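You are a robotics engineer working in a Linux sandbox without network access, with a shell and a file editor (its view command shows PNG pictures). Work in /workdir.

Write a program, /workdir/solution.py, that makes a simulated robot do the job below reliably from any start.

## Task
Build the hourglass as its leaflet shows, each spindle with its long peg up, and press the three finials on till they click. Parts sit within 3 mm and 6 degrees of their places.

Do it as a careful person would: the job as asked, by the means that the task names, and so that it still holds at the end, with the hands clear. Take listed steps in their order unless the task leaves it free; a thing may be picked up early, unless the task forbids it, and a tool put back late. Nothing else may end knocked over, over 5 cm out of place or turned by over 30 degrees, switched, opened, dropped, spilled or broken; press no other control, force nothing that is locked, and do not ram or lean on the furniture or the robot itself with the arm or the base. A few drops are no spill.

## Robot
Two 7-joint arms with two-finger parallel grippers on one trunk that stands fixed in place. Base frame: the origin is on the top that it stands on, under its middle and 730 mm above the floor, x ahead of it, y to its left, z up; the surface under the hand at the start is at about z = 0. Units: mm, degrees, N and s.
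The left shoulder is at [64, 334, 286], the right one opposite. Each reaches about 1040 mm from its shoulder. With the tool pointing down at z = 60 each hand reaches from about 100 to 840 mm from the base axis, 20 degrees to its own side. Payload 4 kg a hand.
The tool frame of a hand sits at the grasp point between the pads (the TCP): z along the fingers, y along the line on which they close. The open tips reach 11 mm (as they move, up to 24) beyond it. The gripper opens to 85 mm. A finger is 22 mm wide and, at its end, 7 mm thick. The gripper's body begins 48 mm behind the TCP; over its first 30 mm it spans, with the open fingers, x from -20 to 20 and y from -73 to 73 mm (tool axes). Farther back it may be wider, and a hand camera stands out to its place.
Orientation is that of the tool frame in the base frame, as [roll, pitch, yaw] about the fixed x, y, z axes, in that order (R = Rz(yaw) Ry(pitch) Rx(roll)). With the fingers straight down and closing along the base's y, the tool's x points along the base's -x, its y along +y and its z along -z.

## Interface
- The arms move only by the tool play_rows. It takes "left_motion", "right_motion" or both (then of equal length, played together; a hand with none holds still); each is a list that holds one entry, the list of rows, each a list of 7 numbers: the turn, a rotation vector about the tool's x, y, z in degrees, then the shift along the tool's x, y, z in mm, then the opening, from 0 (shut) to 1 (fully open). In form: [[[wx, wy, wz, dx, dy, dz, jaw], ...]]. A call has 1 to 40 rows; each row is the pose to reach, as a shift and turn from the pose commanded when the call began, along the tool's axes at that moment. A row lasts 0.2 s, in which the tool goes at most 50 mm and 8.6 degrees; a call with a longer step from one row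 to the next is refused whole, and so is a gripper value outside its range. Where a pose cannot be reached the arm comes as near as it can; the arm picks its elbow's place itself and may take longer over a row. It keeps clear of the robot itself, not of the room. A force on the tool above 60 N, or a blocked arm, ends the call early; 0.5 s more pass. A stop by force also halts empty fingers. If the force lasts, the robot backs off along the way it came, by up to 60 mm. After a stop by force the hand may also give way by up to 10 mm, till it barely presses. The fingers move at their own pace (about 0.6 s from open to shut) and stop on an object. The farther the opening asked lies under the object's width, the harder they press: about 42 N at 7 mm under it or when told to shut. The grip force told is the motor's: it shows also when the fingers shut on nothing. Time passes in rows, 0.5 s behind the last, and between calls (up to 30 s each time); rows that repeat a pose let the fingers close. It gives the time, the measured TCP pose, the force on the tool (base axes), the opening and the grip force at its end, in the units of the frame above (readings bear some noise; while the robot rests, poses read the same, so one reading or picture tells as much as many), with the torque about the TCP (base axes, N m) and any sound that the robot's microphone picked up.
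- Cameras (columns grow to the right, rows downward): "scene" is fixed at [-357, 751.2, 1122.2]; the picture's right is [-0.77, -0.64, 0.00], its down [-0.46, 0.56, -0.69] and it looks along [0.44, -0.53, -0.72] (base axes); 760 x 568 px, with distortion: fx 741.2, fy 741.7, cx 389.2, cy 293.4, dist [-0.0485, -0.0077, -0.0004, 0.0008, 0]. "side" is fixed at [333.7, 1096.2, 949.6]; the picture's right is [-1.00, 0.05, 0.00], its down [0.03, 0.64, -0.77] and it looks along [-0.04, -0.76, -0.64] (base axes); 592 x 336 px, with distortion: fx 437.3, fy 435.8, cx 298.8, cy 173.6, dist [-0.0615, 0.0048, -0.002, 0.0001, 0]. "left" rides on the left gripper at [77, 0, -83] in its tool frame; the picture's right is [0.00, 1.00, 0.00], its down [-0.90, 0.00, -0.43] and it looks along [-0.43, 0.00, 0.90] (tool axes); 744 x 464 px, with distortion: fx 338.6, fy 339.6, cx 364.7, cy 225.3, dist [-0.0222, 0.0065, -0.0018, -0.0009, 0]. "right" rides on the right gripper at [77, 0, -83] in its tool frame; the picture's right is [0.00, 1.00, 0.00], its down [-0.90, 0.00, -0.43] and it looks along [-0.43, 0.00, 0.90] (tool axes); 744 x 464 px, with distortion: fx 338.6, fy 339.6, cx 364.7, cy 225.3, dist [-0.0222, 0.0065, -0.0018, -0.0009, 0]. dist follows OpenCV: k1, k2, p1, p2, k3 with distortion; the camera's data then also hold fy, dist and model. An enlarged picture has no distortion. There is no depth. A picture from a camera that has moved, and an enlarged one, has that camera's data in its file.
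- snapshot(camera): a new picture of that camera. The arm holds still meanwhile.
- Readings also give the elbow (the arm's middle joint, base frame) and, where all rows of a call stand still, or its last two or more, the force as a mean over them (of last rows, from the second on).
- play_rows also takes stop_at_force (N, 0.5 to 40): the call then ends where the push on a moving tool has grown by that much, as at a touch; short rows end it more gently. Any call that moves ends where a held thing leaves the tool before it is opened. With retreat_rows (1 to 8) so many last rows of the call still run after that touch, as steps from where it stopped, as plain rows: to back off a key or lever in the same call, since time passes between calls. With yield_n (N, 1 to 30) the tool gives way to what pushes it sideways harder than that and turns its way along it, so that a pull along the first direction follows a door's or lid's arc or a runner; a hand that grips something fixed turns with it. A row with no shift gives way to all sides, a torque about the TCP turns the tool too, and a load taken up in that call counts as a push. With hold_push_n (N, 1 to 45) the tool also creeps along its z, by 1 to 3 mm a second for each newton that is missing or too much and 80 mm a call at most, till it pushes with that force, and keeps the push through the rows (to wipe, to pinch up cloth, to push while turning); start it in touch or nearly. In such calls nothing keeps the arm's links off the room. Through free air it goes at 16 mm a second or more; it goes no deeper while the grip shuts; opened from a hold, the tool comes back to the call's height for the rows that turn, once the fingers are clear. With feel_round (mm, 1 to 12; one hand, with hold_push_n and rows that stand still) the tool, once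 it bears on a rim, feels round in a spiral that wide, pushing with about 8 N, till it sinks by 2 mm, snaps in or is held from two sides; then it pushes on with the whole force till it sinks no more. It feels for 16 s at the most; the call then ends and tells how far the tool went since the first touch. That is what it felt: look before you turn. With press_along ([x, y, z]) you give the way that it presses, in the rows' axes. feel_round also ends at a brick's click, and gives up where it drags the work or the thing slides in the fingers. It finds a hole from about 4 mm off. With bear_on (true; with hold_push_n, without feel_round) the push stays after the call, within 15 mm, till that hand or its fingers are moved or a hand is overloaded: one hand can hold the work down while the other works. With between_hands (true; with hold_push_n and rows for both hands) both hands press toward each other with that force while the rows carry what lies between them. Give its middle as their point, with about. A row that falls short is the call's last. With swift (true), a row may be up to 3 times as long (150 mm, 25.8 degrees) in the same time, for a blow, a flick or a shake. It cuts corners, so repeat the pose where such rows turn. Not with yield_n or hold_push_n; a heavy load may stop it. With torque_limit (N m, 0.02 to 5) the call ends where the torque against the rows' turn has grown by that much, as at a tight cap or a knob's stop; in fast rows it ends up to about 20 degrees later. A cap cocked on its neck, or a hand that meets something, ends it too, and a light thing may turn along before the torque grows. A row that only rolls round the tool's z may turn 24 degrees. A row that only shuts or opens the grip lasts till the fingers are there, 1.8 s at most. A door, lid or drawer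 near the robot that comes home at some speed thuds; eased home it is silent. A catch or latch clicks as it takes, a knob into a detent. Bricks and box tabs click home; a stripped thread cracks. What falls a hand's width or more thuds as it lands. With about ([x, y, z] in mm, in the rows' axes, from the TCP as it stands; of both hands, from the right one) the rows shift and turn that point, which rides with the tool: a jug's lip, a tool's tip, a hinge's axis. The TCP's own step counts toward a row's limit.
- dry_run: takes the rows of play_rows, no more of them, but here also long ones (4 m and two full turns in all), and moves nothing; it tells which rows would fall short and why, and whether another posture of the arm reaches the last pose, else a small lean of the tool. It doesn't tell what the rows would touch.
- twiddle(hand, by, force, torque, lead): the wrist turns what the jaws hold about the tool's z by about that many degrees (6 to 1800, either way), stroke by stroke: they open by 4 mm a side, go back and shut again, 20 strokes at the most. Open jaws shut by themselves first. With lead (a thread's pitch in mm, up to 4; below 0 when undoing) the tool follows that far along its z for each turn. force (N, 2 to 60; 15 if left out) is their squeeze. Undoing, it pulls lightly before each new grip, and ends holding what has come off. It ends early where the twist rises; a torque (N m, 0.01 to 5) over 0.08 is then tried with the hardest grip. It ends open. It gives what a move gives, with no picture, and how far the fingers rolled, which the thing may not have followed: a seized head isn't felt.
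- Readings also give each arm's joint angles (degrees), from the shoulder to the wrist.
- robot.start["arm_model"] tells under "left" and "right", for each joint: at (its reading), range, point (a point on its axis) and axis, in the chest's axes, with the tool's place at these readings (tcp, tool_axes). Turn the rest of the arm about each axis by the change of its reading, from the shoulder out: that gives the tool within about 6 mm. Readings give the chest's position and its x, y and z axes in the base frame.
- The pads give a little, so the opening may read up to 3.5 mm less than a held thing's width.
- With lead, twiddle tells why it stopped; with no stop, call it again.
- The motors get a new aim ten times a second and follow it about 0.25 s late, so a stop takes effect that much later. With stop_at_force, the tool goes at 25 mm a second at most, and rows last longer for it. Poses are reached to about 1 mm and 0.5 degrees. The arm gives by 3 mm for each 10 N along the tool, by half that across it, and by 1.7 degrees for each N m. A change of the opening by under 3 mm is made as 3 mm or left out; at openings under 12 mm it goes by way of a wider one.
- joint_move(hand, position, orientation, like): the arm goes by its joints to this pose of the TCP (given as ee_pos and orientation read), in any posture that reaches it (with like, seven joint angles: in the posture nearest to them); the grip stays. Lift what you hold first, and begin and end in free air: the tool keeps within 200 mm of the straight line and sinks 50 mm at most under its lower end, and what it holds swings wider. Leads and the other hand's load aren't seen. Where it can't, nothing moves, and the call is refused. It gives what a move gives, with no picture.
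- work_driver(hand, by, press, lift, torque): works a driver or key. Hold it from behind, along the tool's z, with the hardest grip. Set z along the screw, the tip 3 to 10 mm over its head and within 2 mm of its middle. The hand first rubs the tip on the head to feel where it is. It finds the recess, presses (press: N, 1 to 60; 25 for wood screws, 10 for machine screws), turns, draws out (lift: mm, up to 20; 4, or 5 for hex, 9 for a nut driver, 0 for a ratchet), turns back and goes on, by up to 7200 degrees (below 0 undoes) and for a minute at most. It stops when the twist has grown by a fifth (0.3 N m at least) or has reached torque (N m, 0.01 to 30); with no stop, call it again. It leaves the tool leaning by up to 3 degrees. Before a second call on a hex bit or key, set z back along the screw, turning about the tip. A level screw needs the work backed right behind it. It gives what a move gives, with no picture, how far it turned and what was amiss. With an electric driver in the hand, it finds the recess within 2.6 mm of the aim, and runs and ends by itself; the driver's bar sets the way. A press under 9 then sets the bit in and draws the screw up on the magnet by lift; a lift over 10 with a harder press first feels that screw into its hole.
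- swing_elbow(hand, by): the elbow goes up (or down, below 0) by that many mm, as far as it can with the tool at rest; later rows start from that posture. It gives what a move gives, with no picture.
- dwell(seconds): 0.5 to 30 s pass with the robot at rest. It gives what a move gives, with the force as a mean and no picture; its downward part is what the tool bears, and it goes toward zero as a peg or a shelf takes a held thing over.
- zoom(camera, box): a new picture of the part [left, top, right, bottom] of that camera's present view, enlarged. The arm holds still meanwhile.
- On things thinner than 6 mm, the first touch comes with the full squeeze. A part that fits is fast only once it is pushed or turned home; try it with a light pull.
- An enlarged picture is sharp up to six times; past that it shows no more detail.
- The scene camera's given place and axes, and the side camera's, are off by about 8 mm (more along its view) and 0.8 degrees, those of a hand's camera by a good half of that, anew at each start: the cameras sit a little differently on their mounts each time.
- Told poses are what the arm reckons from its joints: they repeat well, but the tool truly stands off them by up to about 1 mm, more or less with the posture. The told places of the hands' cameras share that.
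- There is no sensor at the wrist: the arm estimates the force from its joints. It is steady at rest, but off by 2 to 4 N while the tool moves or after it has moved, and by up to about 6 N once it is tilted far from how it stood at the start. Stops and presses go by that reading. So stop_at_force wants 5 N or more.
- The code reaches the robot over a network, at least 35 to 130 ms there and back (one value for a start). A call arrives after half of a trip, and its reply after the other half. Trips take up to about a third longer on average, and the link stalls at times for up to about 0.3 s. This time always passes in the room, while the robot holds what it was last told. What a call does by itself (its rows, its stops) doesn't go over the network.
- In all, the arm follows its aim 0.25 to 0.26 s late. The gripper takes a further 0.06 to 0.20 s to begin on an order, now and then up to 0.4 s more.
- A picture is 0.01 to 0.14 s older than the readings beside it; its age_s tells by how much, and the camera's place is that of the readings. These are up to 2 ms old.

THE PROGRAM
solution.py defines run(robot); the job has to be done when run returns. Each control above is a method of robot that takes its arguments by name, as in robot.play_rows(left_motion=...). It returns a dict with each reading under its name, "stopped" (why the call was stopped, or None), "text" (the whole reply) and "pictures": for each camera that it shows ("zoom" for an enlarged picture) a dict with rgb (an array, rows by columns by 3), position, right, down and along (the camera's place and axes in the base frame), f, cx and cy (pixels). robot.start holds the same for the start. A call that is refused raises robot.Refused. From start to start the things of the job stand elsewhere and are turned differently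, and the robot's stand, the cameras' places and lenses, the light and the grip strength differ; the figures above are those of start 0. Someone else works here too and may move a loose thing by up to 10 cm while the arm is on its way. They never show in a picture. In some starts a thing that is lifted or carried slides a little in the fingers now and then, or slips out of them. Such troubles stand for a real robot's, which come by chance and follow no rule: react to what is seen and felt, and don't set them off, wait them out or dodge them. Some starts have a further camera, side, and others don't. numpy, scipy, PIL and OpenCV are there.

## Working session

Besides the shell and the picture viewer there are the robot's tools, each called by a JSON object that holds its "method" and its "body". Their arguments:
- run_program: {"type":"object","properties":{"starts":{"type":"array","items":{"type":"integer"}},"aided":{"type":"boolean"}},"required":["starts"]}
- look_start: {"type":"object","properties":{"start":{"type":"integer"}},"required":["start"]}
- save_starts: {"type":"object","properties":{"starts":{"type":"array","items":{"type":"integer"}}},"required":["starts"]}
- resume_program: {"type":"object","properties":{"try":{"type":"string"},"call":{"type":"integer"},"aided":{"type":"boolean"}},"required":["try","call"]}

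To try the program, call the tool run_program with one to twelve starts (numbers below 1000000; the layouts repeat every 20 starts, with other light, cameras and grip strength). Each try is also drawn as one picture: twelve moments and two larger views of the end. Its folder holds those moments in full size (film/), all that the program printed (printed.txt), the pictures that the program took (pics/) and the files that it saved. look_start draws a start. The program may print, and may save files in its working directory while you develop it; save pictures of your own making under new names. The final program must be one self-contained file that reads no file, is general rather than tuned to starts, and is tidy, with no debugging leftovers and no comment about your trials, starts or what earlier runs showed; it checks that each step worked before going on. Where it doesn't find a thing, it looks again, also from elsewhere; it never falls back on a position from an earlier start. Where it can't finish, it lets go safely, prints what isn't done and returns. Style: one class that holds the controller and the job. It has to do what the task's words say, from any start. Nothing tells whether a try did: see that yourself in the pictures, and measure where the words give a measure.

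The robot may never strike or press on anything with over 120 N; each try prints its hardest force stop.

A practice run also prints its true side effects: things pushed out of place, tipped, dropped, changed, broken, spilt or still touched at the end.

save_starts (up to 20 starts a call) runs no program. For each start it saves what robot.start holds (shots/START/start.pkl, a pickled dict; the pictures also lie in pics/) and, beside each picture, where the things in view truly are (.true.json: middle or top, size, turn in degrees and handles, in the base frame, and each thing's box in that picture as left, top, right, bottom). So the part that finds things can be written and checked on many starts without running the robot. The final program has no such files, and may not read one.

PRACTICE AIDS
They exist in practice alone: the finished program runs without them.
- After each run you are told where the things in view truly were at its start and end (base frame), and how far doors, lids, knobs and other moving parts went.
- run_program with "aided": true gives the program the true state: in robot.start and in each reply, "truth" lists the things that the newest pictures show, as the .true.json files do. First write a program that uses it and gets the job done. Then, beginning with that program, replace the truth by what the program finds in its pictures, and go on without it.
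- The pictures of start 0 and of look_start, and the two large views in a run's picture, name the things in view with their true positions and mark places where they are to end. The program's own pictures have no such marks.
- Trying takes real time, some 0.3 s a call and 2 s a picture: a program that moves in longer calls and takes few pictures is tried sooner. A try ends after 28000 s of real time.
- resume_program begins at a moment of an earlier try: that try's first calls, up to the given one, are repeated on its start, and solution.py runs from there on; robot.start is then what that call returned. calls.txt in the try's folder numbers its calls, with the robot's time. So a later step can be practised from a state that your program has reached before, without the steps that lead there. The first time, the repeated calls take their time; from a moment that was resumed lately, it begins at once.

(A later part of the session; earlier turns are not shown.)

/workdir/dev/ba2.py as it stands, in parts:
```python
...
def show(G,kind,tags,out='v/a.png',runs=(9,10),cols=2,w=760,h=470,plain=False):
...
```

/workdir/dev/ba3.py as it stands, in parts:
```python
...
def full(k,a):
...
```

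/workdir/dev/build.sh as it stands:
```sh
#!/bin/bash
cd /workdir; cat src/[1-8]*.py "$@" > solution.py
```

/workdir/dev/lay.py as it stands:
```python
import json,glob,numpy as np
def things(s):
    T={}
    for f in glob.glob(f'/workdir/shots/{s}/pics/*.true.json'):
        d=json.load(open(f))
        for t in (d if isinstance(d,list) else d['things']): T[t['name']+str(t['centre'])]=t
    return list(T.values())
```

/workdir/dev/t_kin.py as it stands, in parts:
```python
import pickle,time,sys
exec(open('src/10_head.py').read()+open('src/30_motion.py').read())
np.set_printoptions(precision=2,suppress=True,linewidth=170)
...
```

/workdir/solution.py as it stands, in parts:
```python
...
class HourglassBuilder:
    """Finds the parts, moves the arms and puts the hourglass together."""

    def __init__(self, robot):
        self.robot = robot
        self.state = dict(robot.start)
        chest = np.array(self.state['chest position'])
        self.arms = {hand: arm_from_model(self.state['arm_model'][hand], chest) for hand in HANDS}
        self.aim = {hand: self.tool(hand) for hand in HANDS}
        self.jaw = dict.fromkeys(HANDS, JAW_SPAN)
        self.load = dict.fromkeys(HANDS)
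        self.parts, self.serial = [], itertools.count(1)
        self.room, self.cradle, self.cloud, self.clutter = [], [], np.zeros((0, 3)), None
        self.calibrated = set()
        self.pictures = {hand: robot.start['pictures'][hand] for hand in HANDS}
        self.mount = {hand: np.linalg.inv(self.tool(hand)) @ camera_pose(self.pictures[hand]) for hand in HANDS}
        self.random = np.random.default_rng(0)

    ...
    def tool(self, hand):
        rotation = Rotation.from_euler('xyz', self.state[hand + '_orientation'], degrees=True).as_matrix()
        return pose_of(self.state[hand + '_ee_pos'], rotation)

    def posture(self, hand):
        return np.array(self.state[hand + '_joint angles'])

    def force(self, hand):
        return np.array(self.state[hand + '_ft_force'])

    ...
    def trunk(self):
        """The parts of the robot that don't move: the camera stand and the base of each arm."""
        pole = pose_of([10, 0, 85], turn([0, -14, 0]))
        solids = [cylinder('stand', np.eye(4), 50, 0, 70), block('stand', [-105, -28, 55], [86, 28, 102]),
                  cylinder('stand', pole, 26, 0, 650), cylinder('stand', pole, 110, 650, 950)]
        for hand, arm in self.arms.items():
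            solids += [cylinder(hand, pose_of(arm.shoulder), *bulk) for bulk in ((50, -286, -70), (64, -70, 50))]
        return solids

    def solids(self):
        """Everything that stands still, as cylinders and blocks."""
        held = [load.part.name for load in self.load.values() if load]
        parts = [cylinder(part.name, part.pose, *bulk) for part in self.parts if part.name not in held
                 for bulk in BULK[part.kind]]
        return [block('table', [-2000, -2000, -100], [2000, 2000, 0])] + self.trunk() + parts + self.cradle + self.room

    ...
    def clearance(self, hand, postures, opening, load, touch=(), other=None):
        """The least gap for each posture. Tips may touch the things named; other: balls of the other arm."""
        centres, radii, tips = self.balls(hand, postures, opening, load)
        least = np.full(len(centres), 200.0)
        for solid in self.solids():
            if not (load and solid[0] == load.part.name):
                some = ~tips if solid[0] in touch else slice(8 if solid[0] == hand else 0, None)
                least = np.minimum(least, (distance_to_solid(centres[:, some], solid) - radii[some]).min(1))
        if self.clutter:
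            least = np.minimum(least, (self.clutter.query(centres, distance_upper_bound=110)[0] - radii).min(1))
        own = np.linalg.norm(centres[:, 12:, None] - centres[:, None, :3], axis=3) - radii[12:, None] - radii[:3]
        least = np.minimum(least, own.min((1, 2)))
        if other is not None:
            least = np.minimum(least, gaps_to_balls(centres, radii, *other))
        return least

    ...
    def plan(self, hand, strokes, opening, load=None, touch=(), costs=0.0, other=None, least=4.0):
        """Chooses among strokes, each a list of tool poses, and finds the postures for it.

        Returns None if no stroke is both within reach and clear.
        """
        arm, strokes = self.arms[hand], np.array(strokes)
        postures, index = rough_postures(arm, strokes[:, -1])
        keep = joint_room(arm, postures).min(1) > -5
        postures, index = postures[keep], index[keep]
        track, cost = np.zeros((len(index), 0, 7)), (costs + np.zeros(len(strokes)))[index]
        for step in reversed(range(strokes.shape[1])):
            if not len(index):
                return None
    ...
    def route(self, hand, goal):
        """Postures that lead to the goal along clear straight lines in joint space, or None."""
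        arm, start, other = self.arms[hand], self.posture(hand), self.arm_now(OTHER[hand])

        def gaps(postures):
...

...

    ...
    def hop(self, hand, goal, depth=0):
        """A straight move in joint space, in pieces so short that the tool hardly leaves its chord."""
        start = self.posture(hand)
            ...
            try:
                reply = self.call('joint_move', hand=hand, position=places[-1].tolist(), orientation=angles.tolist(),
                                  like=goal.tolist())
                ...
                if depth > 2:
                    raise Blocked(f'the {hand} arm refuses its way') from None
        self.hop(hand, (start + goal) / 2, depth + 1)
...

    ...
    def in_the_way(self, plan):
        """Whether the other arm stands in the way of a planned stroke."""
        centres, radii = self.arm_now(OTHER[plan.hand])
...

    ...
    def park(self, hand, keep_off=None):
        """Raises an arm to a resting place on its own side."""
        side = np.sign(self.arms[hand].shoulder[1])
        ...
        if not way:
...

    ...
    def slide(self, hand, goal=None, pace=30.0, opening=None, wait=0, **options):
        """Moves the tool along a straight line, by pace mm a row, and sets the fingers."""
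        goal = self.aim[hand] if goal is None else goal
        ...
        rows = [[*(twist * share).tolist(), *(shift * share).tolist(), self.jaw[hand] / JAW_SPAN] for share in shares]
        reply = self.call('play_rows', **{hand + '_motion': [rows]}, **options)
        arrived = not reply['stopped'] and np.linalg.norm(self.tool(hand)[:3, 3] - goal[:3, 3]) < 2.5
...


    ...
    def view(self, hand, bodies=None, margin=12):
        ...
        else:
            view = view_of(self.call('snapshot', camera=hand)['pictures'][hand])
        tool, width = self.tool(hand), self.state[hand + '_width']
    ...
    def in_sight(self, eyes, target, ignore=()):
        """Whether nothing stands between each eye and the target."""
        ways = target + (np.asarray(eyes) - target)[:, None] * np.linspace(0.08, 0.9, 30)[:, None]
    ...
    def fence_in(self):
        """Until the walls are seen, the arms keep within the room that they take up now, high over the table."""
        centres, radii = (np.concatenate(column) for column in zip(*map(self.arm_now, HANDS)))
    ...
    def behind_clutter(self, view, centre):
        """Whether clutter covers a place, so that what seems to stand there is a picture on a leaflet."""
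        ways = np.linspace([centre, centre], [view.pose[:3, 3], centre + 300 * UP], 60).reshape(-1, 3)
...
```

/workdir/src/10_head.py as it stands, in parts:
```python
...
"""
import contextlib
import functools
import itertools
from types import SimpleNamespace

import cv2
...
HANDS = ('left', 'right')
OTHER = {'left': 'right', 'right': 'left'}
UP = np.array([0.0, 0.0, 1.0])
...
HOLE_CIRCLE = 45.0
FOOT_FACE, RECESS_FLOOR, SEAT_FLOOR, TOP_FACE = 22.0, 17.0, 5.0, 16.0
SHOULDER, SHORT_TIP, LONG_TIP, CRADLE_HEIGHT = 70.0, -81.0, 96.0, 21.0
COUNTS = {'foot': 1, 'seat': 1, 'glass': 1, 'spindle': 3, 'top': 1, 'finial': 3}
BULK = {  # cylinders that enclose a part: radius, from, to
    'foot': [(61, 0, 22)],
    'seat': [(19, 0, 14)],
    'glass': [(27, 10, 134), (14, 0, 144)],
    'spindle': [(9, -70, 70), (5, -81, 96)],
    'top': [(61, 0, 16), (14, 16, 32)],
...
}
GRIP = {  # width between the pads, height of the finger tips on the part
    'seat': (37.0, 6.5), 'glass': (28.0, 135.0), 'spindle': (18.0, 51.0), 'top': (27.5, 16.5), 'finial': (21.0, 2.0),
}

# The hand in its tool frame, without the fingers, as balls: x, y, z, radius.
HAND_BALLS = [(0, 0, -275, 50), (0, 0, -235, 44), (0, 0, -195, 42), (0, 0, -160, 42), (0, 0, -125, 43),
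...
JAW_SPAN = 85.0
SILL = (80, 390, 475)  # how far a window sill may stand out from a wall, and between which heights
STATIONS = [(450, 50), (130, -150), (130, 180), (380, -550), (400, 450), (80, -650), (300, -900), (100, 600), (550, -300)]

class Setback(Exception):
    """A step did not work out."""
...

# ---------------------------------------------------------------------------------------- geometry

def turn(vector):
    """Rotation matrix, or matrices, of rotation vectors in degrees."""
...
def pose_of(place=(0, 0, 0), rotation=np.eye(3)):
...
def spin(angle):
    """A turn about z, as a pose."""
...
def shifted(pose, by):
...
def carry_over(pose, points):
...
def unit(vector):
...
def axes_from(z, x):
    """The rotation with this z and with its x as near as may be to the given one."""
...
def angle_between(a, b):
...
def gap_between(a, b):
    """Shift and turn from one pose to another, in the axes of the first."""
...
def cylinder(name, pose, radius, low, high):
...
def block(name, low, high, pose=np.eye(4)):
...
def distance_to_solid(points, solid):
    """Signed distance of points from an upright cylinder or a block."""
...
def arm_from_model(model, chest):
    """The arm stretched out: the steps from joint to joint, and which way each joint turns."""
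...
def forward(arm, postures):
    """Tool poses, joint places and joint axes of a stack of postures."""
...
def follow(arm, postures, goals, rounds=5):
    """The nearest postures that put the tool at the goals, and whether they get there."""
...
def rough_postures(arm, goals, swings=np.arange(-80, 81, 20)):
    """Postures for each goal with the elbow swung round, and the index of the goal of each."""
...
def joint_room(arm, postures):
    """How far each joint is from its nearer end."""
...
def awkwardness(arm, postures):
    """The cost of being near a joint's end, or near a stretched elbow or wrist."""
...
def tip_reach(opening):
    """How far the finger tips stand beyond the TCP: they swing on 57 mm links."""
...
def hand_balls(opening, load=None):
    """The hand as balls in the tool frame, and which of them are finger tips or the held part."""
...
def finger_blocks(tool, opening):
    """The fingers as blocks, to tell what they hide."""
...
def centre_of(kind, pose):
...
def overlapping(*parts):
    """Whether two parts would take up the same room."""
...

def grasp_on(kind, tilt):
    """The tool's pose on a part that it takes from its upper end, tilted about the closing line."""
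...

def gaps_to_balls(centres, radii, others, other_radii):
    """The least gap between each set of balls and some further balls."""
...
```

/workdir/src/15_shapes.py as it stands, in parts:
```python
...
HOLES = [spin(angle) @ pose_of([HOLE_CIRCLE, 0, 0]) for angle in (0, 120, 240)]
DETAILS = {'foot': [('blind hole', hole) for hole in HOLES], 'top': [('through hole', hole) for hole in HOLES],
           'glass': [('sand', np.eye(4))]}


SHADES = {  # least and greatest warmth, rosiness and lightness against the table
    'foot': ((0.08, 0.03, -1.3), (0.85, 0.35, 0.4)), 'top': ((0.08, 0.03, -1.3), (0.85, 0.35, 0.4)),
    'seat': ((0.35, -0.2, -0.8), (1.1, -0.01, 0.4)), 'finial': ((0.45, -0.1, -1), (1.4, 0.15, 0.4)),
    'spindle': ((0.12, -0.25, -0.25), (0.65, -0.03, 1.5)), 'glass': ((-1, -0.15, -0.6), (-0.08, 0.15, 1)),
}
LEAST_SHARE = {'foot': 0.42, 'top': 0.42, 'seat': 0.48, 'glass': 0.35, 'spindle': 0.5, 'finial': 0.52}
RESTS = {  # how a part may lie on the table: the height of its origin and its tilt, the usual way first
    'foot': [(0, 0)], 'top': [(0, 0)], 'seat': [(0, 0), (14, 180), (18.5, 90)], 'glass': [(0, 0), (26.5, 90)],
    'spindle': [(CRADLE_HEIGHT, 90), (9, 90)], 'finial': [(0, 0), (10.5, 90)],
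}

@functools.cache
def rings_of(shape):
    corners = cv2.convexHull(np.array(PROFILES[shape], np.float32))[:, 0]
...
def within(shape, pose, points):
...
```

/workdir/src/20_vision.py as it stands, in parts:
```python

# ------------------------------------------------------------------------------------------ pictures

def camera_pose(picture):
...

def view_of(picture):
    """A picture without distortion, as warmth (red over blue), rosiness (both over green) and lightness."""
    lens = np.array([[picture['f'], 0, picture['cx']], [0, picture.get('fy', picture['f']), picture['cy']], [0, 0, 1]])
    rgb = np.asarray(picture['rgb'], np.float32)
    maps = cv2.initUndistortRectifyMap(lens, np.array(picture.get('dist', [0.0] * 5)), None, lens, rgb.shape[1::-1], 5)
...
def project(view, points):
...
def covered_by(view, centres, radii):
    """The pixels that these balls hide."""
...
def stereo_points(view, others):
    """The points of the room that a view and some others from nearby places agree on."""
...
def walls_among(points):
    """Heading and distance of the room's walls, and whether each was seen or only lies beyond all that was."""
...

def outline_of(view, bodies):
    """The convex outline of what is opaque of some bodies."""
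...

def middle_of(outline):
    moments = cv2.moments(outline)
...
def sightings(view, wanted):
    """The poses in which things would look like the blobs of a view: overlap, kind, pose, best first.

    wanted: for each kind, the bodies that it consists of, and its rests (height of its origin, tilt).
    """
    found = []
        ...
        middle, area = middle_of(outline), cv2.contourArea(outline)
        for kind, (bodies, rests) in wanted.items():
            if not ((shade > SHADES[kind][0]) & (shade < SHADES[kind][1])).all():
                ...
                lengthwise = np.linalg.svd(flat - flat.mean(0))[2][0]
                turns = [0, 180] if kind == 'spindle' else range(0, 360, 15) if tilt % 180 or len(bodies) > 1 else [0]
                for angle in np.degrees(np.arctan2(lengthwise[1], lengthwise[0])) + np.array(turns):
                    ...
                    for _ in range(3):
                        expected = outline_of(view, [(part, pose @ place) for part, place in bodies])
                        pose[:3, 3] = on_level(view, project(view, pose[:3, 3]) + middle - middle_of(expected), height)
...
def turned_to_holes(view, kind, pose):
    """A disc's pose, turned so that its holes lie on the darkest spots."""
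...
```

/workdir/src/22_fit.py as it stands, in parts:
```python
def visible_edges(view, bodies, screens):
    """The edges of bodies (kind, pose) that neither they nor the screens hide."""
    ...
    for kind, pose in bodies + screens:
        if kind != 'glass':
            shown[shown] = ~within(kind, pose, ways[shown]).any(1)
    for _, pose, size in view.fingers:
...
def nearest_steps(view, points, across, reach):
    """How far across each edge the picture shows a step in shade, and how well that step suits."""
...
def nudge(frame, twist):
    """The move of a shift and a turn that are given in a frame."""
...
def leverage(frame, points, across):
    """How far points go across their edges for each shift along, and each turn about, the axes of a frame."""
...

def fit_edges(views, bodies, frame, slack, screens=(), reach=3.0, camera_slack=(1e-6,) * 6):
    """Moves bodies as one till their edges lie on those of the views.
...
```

```bash
cd /workdir; sed 's/ q \[[^]]*\]//' runs/008_start17/log.txt | grep -v "^  #.*joint" | awk '/== spindle/{c++} c>=3' | cut -c1-230 | tail -75; python - <<'E'
import sys; sys.path[:0]=['.','dev']
from lay import things
import collections
print(collections.Counter(t['name'] for s in range(20) for t in things(s)))
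E
```

```text
  #80 play_ r t174.8 [380.5, 26.8, 325.0] F [1.2, -1.3, -1.8] w 40.3  
  #81 play_ r t176.8 [379.6, 61.8, 264.5] F [0.2, -1.4, 1.7] w 40.3  
  #83 play_ r t178.8 [379.7, 61.6, 264.6] F [0.3, -1.5, 1.6] w 17.6  
  #84 play_ l t180.4 [379.7, 116.6, 200.9] F [2.0, 0.2, -0.8] w 40.3  HELD [-0.   1.3  1.4] tilt 31 vs 31 grip 0.1
  #85 play_ l t181.9 [379.5, 177.3, 235.9] F [1.9, -0.5, -0.7] w 40.3  
      TRUE turned spindle [245.0, -81.0, 100.0] -66.0 0 [11.0, 188.0]
      TRUE turned spindle [236.0, -158.0, 100.0] -127.0 0 [11.0, 188.0]
      TRUE turned spindle [381.0, 96.0, 205.0] 180.0 30 [124.0, 286.0]
  #87 play_ r t185.9 [307.6, -127.4, 183.1] F [1.1, -1.2, 1.4] w 17.6  HELD [ 0.6  0.8 -0.6] tilt 0 vs 0 grip 33.7
  #88 play_ r t188.3 [308.1, -127.4, 168.0] F [-0.6, -0.5, 8.0] w 17.6  HELD [-0.  -0.3 -0.7] tilt 1 vs 0 grip 34.1
   left to go [ 0.44  0.08 -0.16]
  #89 play_ r t190.2 [308.0, -127.6, 168.0] F [0.4, -0.1, 0.4] w 30.2  HELD [-0.9 -0.2 -0.7] tilt 0 vs 0 grip 0.0
  #90 play_ r t191.8 [306.9, -127.5, 226.0] F [2.2, 0.9, -0.9] w 30.2  
      TRUE hourglass foot [263.0, -122.0, 11.0] 23.0 0 [0.0, 22.0]
      TRUE turned spindle [245.0, -81.0, 100.0] -66.0 0 [11.0, 188.0]
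      TRUE turned spindle [236.0, -158.0, 100.0] -127.0 0 [11.0, 188.0]
      TRUE turned spindle [308.0, -127.0, 100.0] 173.0 0 [11.0, 188.0]
== top3
  plan 57.09897100617513 right 0
  #94 play_ r t199.0 [379.4, -338.4, 65.2] F [2.5, 0.4, 0.5] w 47.5  
  #95 play_ r t200.6 [378.9, -337.5, 40.2] F [2.2, 0.7, -0.1] w 47.5  
  #96 play_ r t202.4 [378.8, -337.7, 40.1] F [1.9, 0.5, -0.5] w 27.4  
  #97 play_ r t203.8 [378.5, -338.2, 110.7] F [0.9, -1.8, -3.3] w 27.4  HELD [ 0.3 -0.3 -0.6] tilt 0 vs 0 grip 34.1
  #100 play_ r t210.4 [263.2, -122.1, 232.2] F [1.8, -1.5, -0.5] w 27.4  HELD [ 0.8 -0.2 -0.1] tilt 0 vs 0 grip 34.2
  #101 play_ r t214.2 [262.9, -121.7, 202.0] F [1.8, 0.1, 1.5] w 27.4  HELD [ 0.1  0.4 -0.3] tilt 0 vs 0 grip 33.8
   left to go [-0.1  0.3 -2.3]
  #102 play_ r t215.4 [262.9, -121.7, 202.0] F [0.9, 0.9, 0.8] w 39.6  HELD [ 0.1  0.4 -0.3] tilt 0 vs 0 grip 0.0
  #103 play_ r t217.1 [262.5, -121.6, 264.6] F [1.8, -1.3, -0.2] w 39.6  
      TRUE hourglass foot [263.0, -122.0, 11.0] 23.0 0 [0.0, 22.0]
      TRUE knobbed hourglass top [263.0, -122.0, 178.0] -97.0 0 [162.0, 194.0]
== finial7
  plan 77.19126586301599 right 0
  #107 play_ r t228.4 [300.3, 151.8, 50.4] F [0.0, 0.7, -1.0] w 39.6  
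  #108 play_ r t230.0 [300.0, 151.7, 26.1] F [1.0, 0.1, 1.9] w 39.6  
  #109 play_ r t231.9 [300.0, 151.7, 26.3] F [0.9, 0.0, 2.2] w 21.2  
  #110 play_ r t233.3 [300.2, 152.3, 96.8] F [1.9, 0.2, -1.8] w 21.2  HELD [-0.3  0.2  0.2] tilt 0 vs 0 grip 33.8
  #112 play_ r t238.6 [245.1, -80.7, 219.1] F [1.1, -0.7, 0.8] w 21.2  HELD [ 0.1  0.3 -0.5] tilt 0 vs 0 grip 33.8
  #113 play_ r t241.0 [245.9, -79.9, 204.5] F [1.5, -2.5, 8.6] w 21.2 ['heard: snap'] HELD [ 0.1  0.  -0.1] tilt 0 vs 0 grip 33.5
   left to go [0.48 0.68 0.41]
  #114 play_ r t242.9 [245.4, -80.0, 204.5] F [1.6, -1.4, -0.2] w 33.5  HELD [ 0.5  0.9 -0.1] tilt 0 vs 0 grip 0.0
  #115 play_ r t244.3 [245.0, -81.1, 260.7] F [-0.3, -1.1, -0.3] w 33.5  
      TRUE hourglass foot [263.0, -122.0, 11.0] 23.0 0 [0.0, 22.0]
      TRUE acorn finial [245.0, -81.0, 191.0] 159.0 0 [178.0, 203.0]
      TRUE acorn finial [274.0, 32.0, 13.0] -98.0 0 [0.0, 25.0]
      TRUE acorn finial [391.0, -26.0, 13.0] 23.0 0 [0.0, 25.0]
== finial8
  plan 70.67795528872401 right 0
  #118 play_ r t251.6 [273.9, 31.2, 50.8] F [2.0, -0.2, 0.9] w 41.8  
  #119 play_ r t253.3 [274.2, 31.8, 26.1] F [-0.5, -0.3, 2.4] w 41.8  
  #120 play_ r t255.1 [274.2, 31.9, 26.2] F [-0.6, -0.2, 2.3] w 21.2  
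  #121 play_ r t256.5 [273.8, 32.1, 96.0] F [2.2, -0.2, -1.4] w 21.2  HELD [ 0.2 -0.  -0.6] tilt 0 vs 0 grip 34.0
  #124 play_ r t264.5 [235.5, -157.9, 219.1] F [4.3, -0.4, 0.6] w 21.2  HELD [ 0.3  0.4 -0.5] tilt 0 vs 0 grip 34.1
  #125 play_ r t266.9 [236.2, -157.3, 204.2] F [2.1, -2.4, 8.9] w 21.2 ['heard: snap'] HELD [-0.  -0.4 -0.4] tilt 0 vs 0 grip 33.8
   left to go [0.28 0.64 0.11]
  #126 play_ r t268.8 [236.0, -157.3, 204.3] F [3.2, -2.4, 1.1] w 33.5  HELD [ 0.2 -0.3 -0.3] tilt 0 vs 0 grip 0.1
  #127 play_ r t270.2 [235.6, -158.7, 261.3] F [1.1, -0.4, -0.8] w 33.5  
      TRUE hourglass foot [263.0, -122.0, 11.0] 23.0 0 [0.0, 22.0]
      TRUE acorn finial [245.0, -81.0, 191.0] 159.0 0 [178.0, 203.0]
      TRUE acorn finial [236.0, -157.0, 191.0] -22.0 0 [178.0, 203.0]
      TRUE acorn finial [391.0, -26.0, 13.0] 23.0 0 [0.0, 25.0]
== finial9
  plan 69.6181282419039 right 0
  #130 play_ r t277.0 [390.6, -26.4, 51.2] F [2.2, -0.9, 1.0] w 41.8  
  #131 play_ r t278.7 [390.6, -26.3, 25.6] F [1.5, -0.1, 0.3] w 41.8  
  #132 play_ r t280.5 [390.6, -26.3, 25.7] F [1.5, -0.2, 0.4] w 22.0  
  #133 play_ r t281.9 [390.8, -26.0, 96.4] F [2.0, -1.0, -1.1] w 22.0  HELD [ 0.1  0.1 -0.2] tilt 0 vs 0 grip 34.2
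  #136 play_ r t286.8 [307.7, -127.5, 219.0] F [2.2, -1.8, 0.6] w 22.0  HELD [ 0.2  0.6 -0.6] tilt 0 vs 0 grip 33.8
  #137 play_ r t289.5 [308.3, -126.7, 205.1] F [1.7, -0.1, 0.8] w 22.0 ["stopped in row 9 (right hand): the force on the tool changed by as much as was asked; the commanded pose now lies on the row's line, as far along as the tool
   left to go [0.64 0.78 1.01]
  #138 play_ r t290.9 [307.4, -127.6, 205.1] F [2.0, 0.5, -0.1] w 32.8  HELD [ 0.7 -0.5 -0.5] tilt 0 vs 0 grip 0.0
  #139 play_ r t292.3 [306.9, -127.9, 264.4] F [1.5, 0.7, -0.7] w 32.8  
      TRUE hourglass foot [263.0, -122.0, 11.0] 23.0 0 [0.0, 22.0]
      TRUE acorn finial [245.0, -81.0, 191.0] 159.0 0 [178.0, 203.0]
      TRUE acorn finial [236.0, -158.0, 191.0] -22.0 0 [178.0, 203.0]
      TRUE acorn finial [308.0, -127.0, 192.0] -7.0 0 [180.0, 205.0]
Counter({'turned spindle': 60, 'acorn finial': 59, 'hourglass foot': 20, 'cork seat': 20, 'sand glass': 20, 'knobbed hourglass top': 20, 'hourglass leaflet': 19, 'spindle cradle': 19, 'turned bowl': 5, 'chuck leaflet': 2})
```

```bash
cd /workdir; cp -r src v/src_old; python - <<'E'
p='src/10_head.py'; s=open(p).read()
s=s.replace("import contextlib\n","import contextlib\n")
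a=s.index("GRIP = {"); b=s.index("# The hand in its tool frame")
s=s[:a]+'''GRIP = {  # width between the pads, height of the point that they hold, its depth behind the tips, lowest place of a tip
    'seat': (38, 14.5, 10, 6.5), 'glass': (53.5, 112, 18, 0), 'spindle': (17.5, 62, 10, -70), 'top': (27.5, 25, 10, 18.5),
    'finial': (21.5, 12, 10, 2),
}
DEPTH = {'seat': 5, 'glass': 9, 'spindle': 11, 'top': 26, 'finial': 10}  # how far a part sinks in, or onto, its hosts
HOSTS = {'seat': ['foot'], 'glass': ['foot', 'seat'], 'spindle': ['foot'], 'top': ['foot', 'spindle', 'glass'],
         'finial': ['top', 'spindle']}
TILTS = (0, 12, -12, 24, -24, 36, -36, 46, -46)

'''+s[b:]
a=s.index("class Setback"); b=s.index("# ---------------------------------------------------------------------------------------- geometry")
s=s[:a]+s[b:]
a=s.index("def grasp_on"); b=s.index("def gaps_to_balls")
s=s[:a]+'''def lowest_tip(tool, width):
    """The height of the lowest corner of the finger tips."""
    corners = [[x, y, tip_reach(width)] for x in (-11, 11) for y in (-width / 2 - 7, width / 2 + 7)]
    return carry_over(tool, corners)[:, 2].min()


def grasp_on(kind, tilt):
    """The tool's pose on a part. At tilt 0 it comes from the upper end; it tilts about the closing line."""
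    width, height, depth, lowest = GRIP[kind]
    if kind == 'spindle' and abs(tilt) == 90:
        height = -7.5
    rotation = np.diag([1.0, -1, -1]) @ turn([0, tilt, 0])
    tool = pose_of(height * UP - rotation[:, 2] * (tip_reach(width) - depth), rotation)
    return shifted(tool, UP * max(lowest - lowest_tip(tool, width), 0)) if abs(tilt) <= 90 else tool


def aligned(kind, pose, like):
    """A part's pose, turned about its axis as near to another as its symmetry allows."""
    if kind in DISCS:
        return max((pose @ spin(angle) for angle in (0, 120, 240)), key=lambda turned: turned[:3, 0] @ like[:3, 0])
    return pose_of(pose[:3, 3], axes_from(pose[:3, 2], like[:3, 0]))


'''+s[b:]
s=s.replace("COUNTS = {","DISCS = ('foot', 'top')\nCOUNTS = {")
open(p,'w').write(s)

p='src/15_shapes.py'; s=open(p).read()
s=s.replace("""           'glass': [('sand', np.eye(4))]}

""","""           'glass': [('sand', np.eye(4))]}
OPAQUE = {'glass': 'sand'}
LEAFLET = [  # the steps in their order: a kind of part and its place on the foot
    ('seat', pose_of(UP * RECESS_FLOOR)),
    ('glass', pose_of(UP * (RECESS_FLOOR + SEAT_FLOOR))),
    *(('spindle', shifted(hole, UP * (FOOT_FACE + SHOULDER))) for hole in HOLES),
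    ('top', pose_of(UP * (FOOT_FACE + 2 * SHOULDER))),
    *(('finial', shifted(hole, UP * (FOOT_FACE + 2 * SHOULDER + TOP_FACE))) for hole in HOLES),
]
""")
s=s.replace("(14, 180), (18.5, 90)], 'glass': [(0, 0), (26.5, 90)]","(14, 180), (19, 90)], 'glass': [(0, 0), (27, 90)]").replace("(10.5, 90)]","(11, 90)]")
s=s.replace('''@functools.cache
def rings_of''','''def at_rest(kind, pose):
    """A pose set exactly to the rest that it is close to, if there is one."""
    axis, centre = pose[:3, 2], centre_of(kind, pose)
    for height, tilt in RESTS[kind]:
        rotation = axes_from(turn([0, 0, np.degrees(np.arctan2(axis[1], axis[0]))]) @ turn([0, tilt, 0]) @ UP, pose[:3, 0])
        rest = pose_of(UP * height, rotation)
        step = centre - centre_of(kind, rest)
        if abs(step[2]) < 3.5 and angle_between(axis, rotation[:, 2]) < 200 / np.ptp(BULK[kind][0][1:] + (2 * BULK[kind][0][0],)):
            return shifted(rest, step * [1, 1, 0])
    return pose


@functools.cache
def rings_of''')
open(p,'w').write(s)

p='src/20_vision.py'; s=open(p).read()
a=s.index("def outline_of"); b=s.index("def middle_of")
s=s[:a]+'''def outline_of(view, kind, pose):
    """The convex outline of what is opaque of a part."""
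    return cv2.convexHull(project(view, carry_over(pose, rings_of(OPAQUE.get(kind, kind)))).astype(np.float32))[:, 0]


'''+s[b:]
s=s.replace('''    """The poses in which things would look like the blobs of a view: overlap, kind, pose, best first.

    wanted: for each kind, the bodies that it consists of, and its rests (height of its origin, tilt).
    """''','''    """The poses in which parts would look like the blobs of a view: overlap, kind, pose, best first.

    wanted: for each kind, the rests to try.
    """''')
s=s.replace("for kind, (bodies, rests) in wanted.items():","for kind, rests in wanted.items():").replace("if tilt % 180 or len(bodies) > 1 else [0]","if 10 < tilt < 170 else [0]")
s=s.replace("outline_of(view, [(part, pose @ place) for part, place in bodies])","outline_of(view, kind, pose)")
open(p,'w').write(s)
p='src/22_fit.py'; s=open(p).read()
s=s.replace("""        if kind != 'glass':
            shown[shown] = ~within(kind, pose, ways[shown]).any(1)""","""        shown[shown] = ~within(OPAQUE.get(kind, kind), pose, ways[shown]).any(1)""")
open(p,'w').write(s)
E
cat > src/30_motion.py <<'E'

class HourglassBuilder:
    """Finds the parts, moves the arms and puts the hourglass together.

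    A move or a check that fails raises RuntimeError; the step is then taken up again from where things stand.
    """

    def __init__(self, robot):
        self.robot = robot
        self.state = dict(robot.start)
        chest = np.array(self.state['chest position'])
        self.arms = {hand: arm_from_model(self.state['arm_model'][hand], chest) for hand in HANDS}
        self.jaw = dict.fromkeys(HANDS, JAW_SPAN)
        self.load = dict.fromkeys(HANDS)
        self.parts, self.serial = [], itertools.count(1)
        self.last_seen, self.clicks = {}, 0
        self.room, self.cradle, self.cloud, self.clutter = [], [], np.zeros((0, 3)), None
        self.mount = {hand: np.linalg.inv(self.tool(hand)) @ camera_pose(robot.start['pictures'][hand]) for hand in HANDS}
        self.random = np.random.default_rng(0)

    # ------------------------------------------------------------------------------------ readings

    def call(self, control, **arguments):
        """Calls a control of the robot, keeps its readings, and notices clicks and lost parts."""
        reply = getattr(self.robot, control)(**arguments)
        self.state.update(reply)
        self.clicks += bool(re.search('heard:.*(snap|click)', reply['text']))
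        for hand, load in self.load.items():
            if load and (self.width(hand) < 4 or f'({hand} hand): the held thing left' in (reply['stopped'] or '')):
                self.load[hand], load.part.pose = None, self.tool(hand) @ load.pose
                self.strike_off(load.part)
                raise RuntimeError(f'the {load.kind} has slipped out of the {hand} hand')
        return reply

    def tool(self, hand):
        rotation = Rotation.from_euler('xyz', self.state[hand + '_orientation'], degrees=True).as_matrix()
        return pose_of(self.state[hand + '_ee_pos'], rotation)

    def posture(self, hand):
        return np.array(self.state[hand + '_joint angles'])

    def width(self, hand):
        return self.state[hand + '_width']

    # --------------------------------------------------------------------------------- bookkeeping

    def note(self, kind, pose):
        """Enters a part. It gets a place when it is built in."""
        part = SimpleNamespace(kind=kind, name=f'{kind} {next(self.serial)}', pose=pose, place=None, clicked=False)
        self.parts.append(part)
        if kind == 'foot':
            part.place = np.eye(4)
        if kind == 'spindle' and abs(pose[2, 3] - CRADLE_HEIGHT) < 1e-3:
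            self.cradle.append(block('cradle', [-25, -68, 0], [25, 68, 17],
                                     pose_of(pose[:3, 3] * [1, 1, 0], axes_from(UP, np.cross(pose[:3, 2], UP)))))
        return part

    def strike_off(self, part):
        self.parts = [other for other in self.parts if other is not part]
        self.last_seen[part.kind] = centre_of(part.kind, part.pose)

    def missing(self):
        return [kind for kind, count in COUNTS.items() if sum(part.kind == kind for part in self.parts) < count]

    def built(self):
        return [part for part in self.parts if part.place is not None]

    def part_at(self, place):
        return next((part for part in self.built() if np.allclose(part.place, place)), None)

    def foot(self):
        return self.part_at(np.eye(4))

    def move_assembly(self, pose):
        for part in self.built():
            part.pose = pose @ part.place

    # ------------------------------------------------------------------------------- keeping clear

    def trunk(self):
        """The parts of the robot that don't move: the camera stand and the base of each arm."""
        pole = pose_of([10, 0, 85], turn([0, -14, 0]))
        solids = [cylinder('stand', np.eye(4), 50, 0, 70), block('stand', [-105, -28, 55], [86, 28, 102]),
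                  cylinder('stand', pole, 26, 0, 650), cylinder('stand', pole, 110, 650, 950)]
        for hand, arm in self.arms.items():
            solids += [cylinder(hand, pose_of(arm.shoulder), *bulk) for bulk in ((50, -286, -70), (64, -70, 50))]
        return solids

    def solids(self):
        """Everything that stands still, as cylinders and blocks."""
        held = [load.part.name for load in self.load.values() if load]
        parts = [cylinder(part.name, part.pose, *bulk) for part in self.parts if part.name not in held
                 for bulk in BULK[part.kind]]
        return [block('table', [-2000, -2000, -100], [2000, 2000, 0])] + self.trunk() + parts + self.cradle + self.room

    def balls(self, hand, postures, opening, load):
        """The moving part of an arm as balls: centres, radii, and which of them are finger tips or the held part."""
        tools, places, _ = forward(self.arms[hand], postures)
        shoulder, elbow, wrist = places[:, 1, None], places[:, 3, None], places[:, 5, None]
        links = np.concatenate([shoulder + (elbow - shoulder) * np.linspace(0.3, 1, 6)[:, None],
                                elbow + (wrist - elbow) * np.linspace(0.2, 1, 5)[:, None]], 1)
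        local, tips = hand_balls(opening or (GRIP[load.kind][0] if load else 0), load)
        centres = np.concatenate([links, local[:, :3] @ tools[:, :3, :3].transpose(0, 2, 1) + tools[:, None, :3, 3]], 1)
        radii = np.r_[50, 50, 50, 52, 56, 58, 54, 48, 44, 48, 52, local[:, 3]]
        return centres, radii, np.r_[np.zeros(links.shape[1], bool), tips]

    def arm_now(self, hand):
        centres, radii, _ = self.balls(hand, self.posture(hand), self.jaw[hand], self.load[hand])
        return centres[0], radii

    def clearance(self, hand, postures, opening, load, touch=(), other=None):
        """The least gap for each posture. Tips may touch the things named; other: balls of the other arm."""
        centres, radii, tips = self.balls(hand, postures, opening, load)
        least = np.full(len(centres), 200.0)
        for solid in self.solids():
            if not (load and solid[0] == load.part.name):
                some = ~tips if solid[0] in touch else slice(8 if solid[0] == hand else 0, None)
                least = np.minimum(least, (distance_to_solid(centres[:, some], solid) - radii[some]).min(1))
        if self.clutter:
            least = np.minimum(least, (self.clutter.query(centres, distance_upper_bound=110)[0] - radii).min(1))
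        own = np.linalg.norm(centres[:, 12:, None] - centres[:, None, :3], axis=3) - radii[12:, None] - radii[:3]
        least = np.minimum(least, own.min((1, 2)))
        if other is not None:
            least = np.minimum(least, gaps_to_balls(centres, radii, *other))
        return least

    # ------------------------------------------------------------------------------------ planning

    def plan(self, hand, strokes, opening, load=None, touch=(), costs=0.0, other=None, least=3.0):
        """Chooses among strokes, each a list of tool poses, and finds the postures for it.

        Returns None if no stroke is both within reach and clear.
        """
        if not len(strokes):
            return None
        arm, strokes = self.arms[hand], np.array(strokes)
        postures, index = rough_postures(arm, strokes[:, -1])
        keep = joint_room(arm, postures).min(1) > -5
        postures, index = postures[keep], index[keep]
        track, cost = np.zeros((len(index), 0, 7)), (costs + np.zeros(len(strokes)))[index]
        for step in reversed(range(strokes.shape[1])):
            if not len(index):
                return None
            postures, arrived = follow(arm, postures, strokes[index, step])
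            track = np.concatenate([postures[:, None], track], 1)
            keep = arrived & (joint_room(arm, postures) > [8, 5, 8, 3, 8, 5, 8]).all(1)
            postures, index, track, cost = postures[keep], index[keep], track[keep], cost[keep]
        if not len(index):
            return None
        cost = cost + np.max([awkwardness(arm, track[:, step]) for step in range(track.shape[1])], 0)
        cost += np.abs(track[:, 0] - self.posture(hand)) @ [0.12, 0.12, 0.12, 0.05, 0.08, 0.08, 0.04]
        cost += np.maximum(620 - forward(arm, track[:, -1])[1][:, 3, 2], 0) / 8
        best = None
        for batch in np.array_split(np.argsort(cost), 1 + len(cost) // 150):
            if best and best.cost < cost[batch[0]]:
                break
            gaps = self.clearance(hand, track[batch].reshape(-1, 7), opening, load, touch, other).reshape(len(batch), -1)
            total = cost[batch] + 2.5 * np.maximum(30 - gaps.min(1), 0) + 2 * np.maximum(30 - gaps[:, 0], 0)
            total[(gaps.min(1) < least) | (gaps[:, 0] < least + 6)] = np.inf
            pick = np.argmin(total)
            if total[pick] < (best.cost if best else np.inf):
                chosen = batch[pick]
                best = SimpleNamespace(hand=hand, cost=total[pick], poses=strokes[index[chosen]], track=track[chosen],
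                                       opening=opening, load=load)
        return best

    def detours(self, hand, start, goal):
        """Stacks of postures to go round by: first straight above the way, then ever farther off it."""
        arm = self.arms[hand]
        line = np.tile(np.linspace(start, goal, 5), (5, 1))
        raised = forward(arm, line)[0]
        raised[:, 2, 3] += np.repeat([30, 60, 100, 150, 220], 5)
        postures, arrived = follow(arm, line, raised, 8)
        yield postures[arrived]
        for spread in (8, 15, 25, 40, 60):
            yield start + (goal - start) * self.random.uniform(0, 1, (120, 1)) + self.random.normal(0, spread, (120, 7))

    def route(self, hand, goal):
        """Postures that lead to the goal along clear straight lines in joint space, or None."""
        arm, start, other = self.arms[hand], self.posture(hand), self.arm_now(OTHER[hand])

        def gaps(postures):
            return self.clearance(hand, postures, self.jaw[hand], self.load[hand], other=other)

        ends = np.array([start, goal])
        at_ends = gaps(ends)

        def clear(a, b):
            line = np.linspace(a, b, 2 + int(np.abs(b - a) @ [1, 1, 0.8, 0.8, 0.5, 0.5, 0.2] / 3))
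            wanted = np.minimum(25, (at_ends - 3 + np.abs(line[:, None] - ends).max(2) / 2).min(1))
            return all((gaps(line[some]) >= wanted[some]).all() for some in (slice(None, None, 6), slice(None)))

        def length(*way):
            return np.linalg.norm(np.diff([start, *way, goal], axis=0) * [1, 1, 1, 1, 0.7, 0.7, 0.3], axis=1).sum()

        if clear(start, goal):
            return [goal]
        leaving, arriving = [], []
        for vias in self.detours(hand, start, goal):
            vias = vias[joint_room(arm, vias).min(1) > 6]
            for via in sorted(vias[gaps(vias) > 30], key=length)[:30] if len(vias) else []:
                leaves, arrives = clear(start, via), clear(via, goal)
                if leaves and arrives:
                    return [via, goal]
                leaving += [via] * leaves
                arriving += [via] * arrives
            for first, second in sorted(itertools.product(leaving, arriving), key=lambda way: length(*way))[:25]:
                if clear(first, second):
                    return [first, second, goal]
        return None

    # -------------------------------------------------------------------------------------- moving

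    def hop(self, hand, goal, depth=0):
        """A straight move in joint space, in pieces so short that the tool hardly leaves its chord."""
        start = self.posture(hand)
        tools = forward(self.arms[hand], np.linspace(start, goal, 11))[0]
        places = tools[:, :3, 3]
        bulge = np.linalg.norm(places - np.linspace(places[0], places[-1], 11), axis=1).max()
        if depth > 3 or (bulge < 90 and places[:, 2].min() > places[[0, -1], 2].min() - 30):
            angles = Rotation.from_matrix(tools[-1, :3, :3]).as_euler('xyz', degrees=True)
            with contextlib.suppress(self.robot.Refused):
                reply = self.call('joint_move', hand=hand, position=places[-1].tolist(), orientation=angles.tolist(),
                                  like=goal.tolist())
                if reply['stopped']:
                    raise RuntimeError(f'the {hand} arm was {reply["stopped"]}')
                return
            if depth > 2:
                raise RuntimeError(f'the {hand} arm refuses its way')
        self.hop(hand, (start + goal) / 2, depth + 1)
        self.hop(hand, goal, depth + 1)

    def swept_by(self, plan):
        centres, radii, _ = self.balls(plan.hand, plan.track, plan.opening, plan.load)
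        return centres.reshape(-1, 3), np.tile(radii, len(centres))

    def in_the_way(self, plan):
        """Whether the other arm stands in the way of a planned stroke."""
        centres, radii = self.arm_now(OTHER[plan.hand])
        return gaps_to_balls(centres[None], radii, *self.swept_by(plan))[0] < 45

    def park(self, hand, keep_off=None):
        """Raises an arm to a resting place on its own side."""
        side = np.sign(self.arms[hand].shoulder[1])
        spots = list(itertools.product((150, 240, 330, 440), side * np.array([100, 200, 300, 430, 580]), (400, 520, 640)))
        poses = [[pose_of(spot, axes_from(-UP, x))] for spot in spots for x in ([1, 0, 0], [0, 1, 0], [0, -1, 0])]
        costs = np.repeat([abs(abs(y) - 430) / 10 for _, y, _ in spots], 3)
        other = self.arm_now(OTHER[hand])
        if keep_off is not None:
            other = np.r_[other[0], keep_off[0]], np.r_[other[1], keep_off[1] + 25]
        plan = self.plan(hand, poses, self.jaw[hand], self.load[hand], costs=costs, other=other, least=10)
        if not plan:
            raise RuntimeError(f'there is no resting place for the {hand} arm')
        self.travel(plan, make_room=False)

    def travel(self, plan, make_room=True):
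        """Brings an arm to the start of a planned stroke; the other arm makes room."""
        hand = plan.hand
        if make_room and self.in_the_way(plan):
            self.park(OTHER[hand], self.swept_by(plan))
        way = self.route(hand, plan.track[0])
        if not way and make_room:
            sweep = np.r_[np.linspace(self.posture(hand), plan.track[0], 6), plan.track]
            self.park(OTHER[hand], self.swept_by(SimpleNamespace(**vars(plan) | {'track': sweep})))
            way = self.route(hand, plan.track[0])
        if not way:
            raise RuntimeError(f'there is no clear way for the {hand} arm')
        for posture in way:
            self.hop(hand, posture)

    def slide(self, hand, goal=None, pace=30.0, opening=None, wait=0, **options):
        """Moves the tool along a straight line, by pace mm a row, and sets the fingers."""
        if opening is not None:
            self.jaw[hand] = opening
        shift, twist = np.zeros((2, 3)) if goal is None else gap_between(self.tool(hand), goal)
        count = int(np.clip(np.ceil(max(np.linalg.norm(shift) / pace, np.linalg.norm(twist) / 6)), 1, 40 - wait))
        shares = np.minimum(np.arange(1, count + wait + 1) / count, 1)
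        rows = [[*(twist * share).tolist(), *(shift * share).tolist(), self.jaw[hand] / JAW_SPAN] for share in shares]
        return self.call('play_rows', **{hand + '_motion': [rows]}, **options)

    def rise(self, hand, by):
        self.slide(hand, shifted(self.tool(hand), UP * by), pace=15)

    def lower(self, hand, goal, above, beyond=0.0):
        """Lines the tool up above a goal and lowers it till it is there or touches. Returns the height left."""
        for pose, pace in ((shifted(goal, UP * above), 5), (shifted(goal, UP * above), 5), (shifted(goal, -UP * beyond), 3)):
            if self.slide(hand, pose, pace, stop_at_force=10)['stopped']:
                break
        return self.tool(hand)[2, 3] - goal[2, 3]

    def bear_down(self, hand, push, **options):
        down = self.tool(hand)[:3, :3].T @ -UP
        self.slide(hand, wait=4, hold_push_n=push, press_along=down.tolist(), **options)
E
cat > src/40_look.py <<'E'

    # ------------------------------------------------------------------------------------- looking

    def view(self, hand, bodies=None, margin=12):
        """A new view from a hand's camera; given bodies (kind, pose), an enlarged one of them."""
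        if bodies:
            wide, eye = self.robot.start['pictures'][hand], self.tool(hand) @ self.mount[hand]
            size = np.array(np.shape(wide['rgb'])[1::-1])
            points = np.concatenate([carry_over(pose, rings_of(kind)) for kind, pose in bodies])
            pixels = np.clip(project(SimpleNamespace(pose=eye, lens=lens_of(wide)), points), 0, size)
            spare = margin * wide['f'] / np.linalg.norm(points.mean(0) - eye[:3, 3])
            half = size / 2 * np.clip(((np.ptp(pixels, axis=0) + 2 * spare) / size).max(), 0.2, 0.99)
            middle = np.clip((pixels.min(0) + pixels.max(0)) / 2, half, size - half)
            box = np.r_[middle - half, middle + half].astype(int).tolist()
            view = view_of(self.call('zoom', camera=hand, box=box)['pictures']['zoom'])
        else:
            view = view_of(self.call('snapshot', camera=hand)['pictures'][hand])
        view.hand, view.pose = hand, self.tool(hand) @ self.mount[hand]
        view.fingers = [finger for either in HANDS for finger in finger_blocks(self.tool(either), self.width(either))]
        view.balls = [np.concatenate(column) for column in zip(*map(self.arm_now, HANDS))]
        view.blind = covered_by(view, *view.balls)
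        return view

    def in_sight(self, eyes, target):
        """Whether nothing stands between each eye and the target."""
        ways = target + (eyes - target)[:, None] * np.linspace(0.15, 0.9, 30)[:, None]
        clear = np.ones(len(ways), bool)
        for solid in self.solids():
            if solid[0] not in ('table', 'unknown', 'wall'):
                clear &= distance_to_solid(ways, solid).min(1) > 5
        return clear & (self.clutter.query(ways, distance_upper_bound=20)[0].min(1) > 12 if self.clutter else True)

    def watch(self, target, distances, hands, steps=((0, 0, 0),), rolls=range(0, 360, 60), earlier=()):
        """Brings a camera to look down at a target, away from earlier eyes, with room for some steps in its own axes."""
        ways = [turn([0, 0, bearing]) @ turn([0, lean, 0]) @ UP for lean in (10, 25, 42) for bearing in range(0, 360, 45)]
        eyes = np.array([target + way * distance for way in ways for distance in distances])
        costs = np.array([angle_between(way, UP) / 2 for way in ways for _ in distances])
        costs += 100 * ~self.in_sight(eyes, target) + sum(60 * (np.linalg.norm(eyes - eye, axis=1) < 200) for eye in earlier)
        cameras = [pose_of(eye, axes_from(target - eye, [1, 0, 0]) @ turn([0, 0, roll]) @ turn([-10, 0, 0]))
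                   for eye in eyes for roll in rolls]
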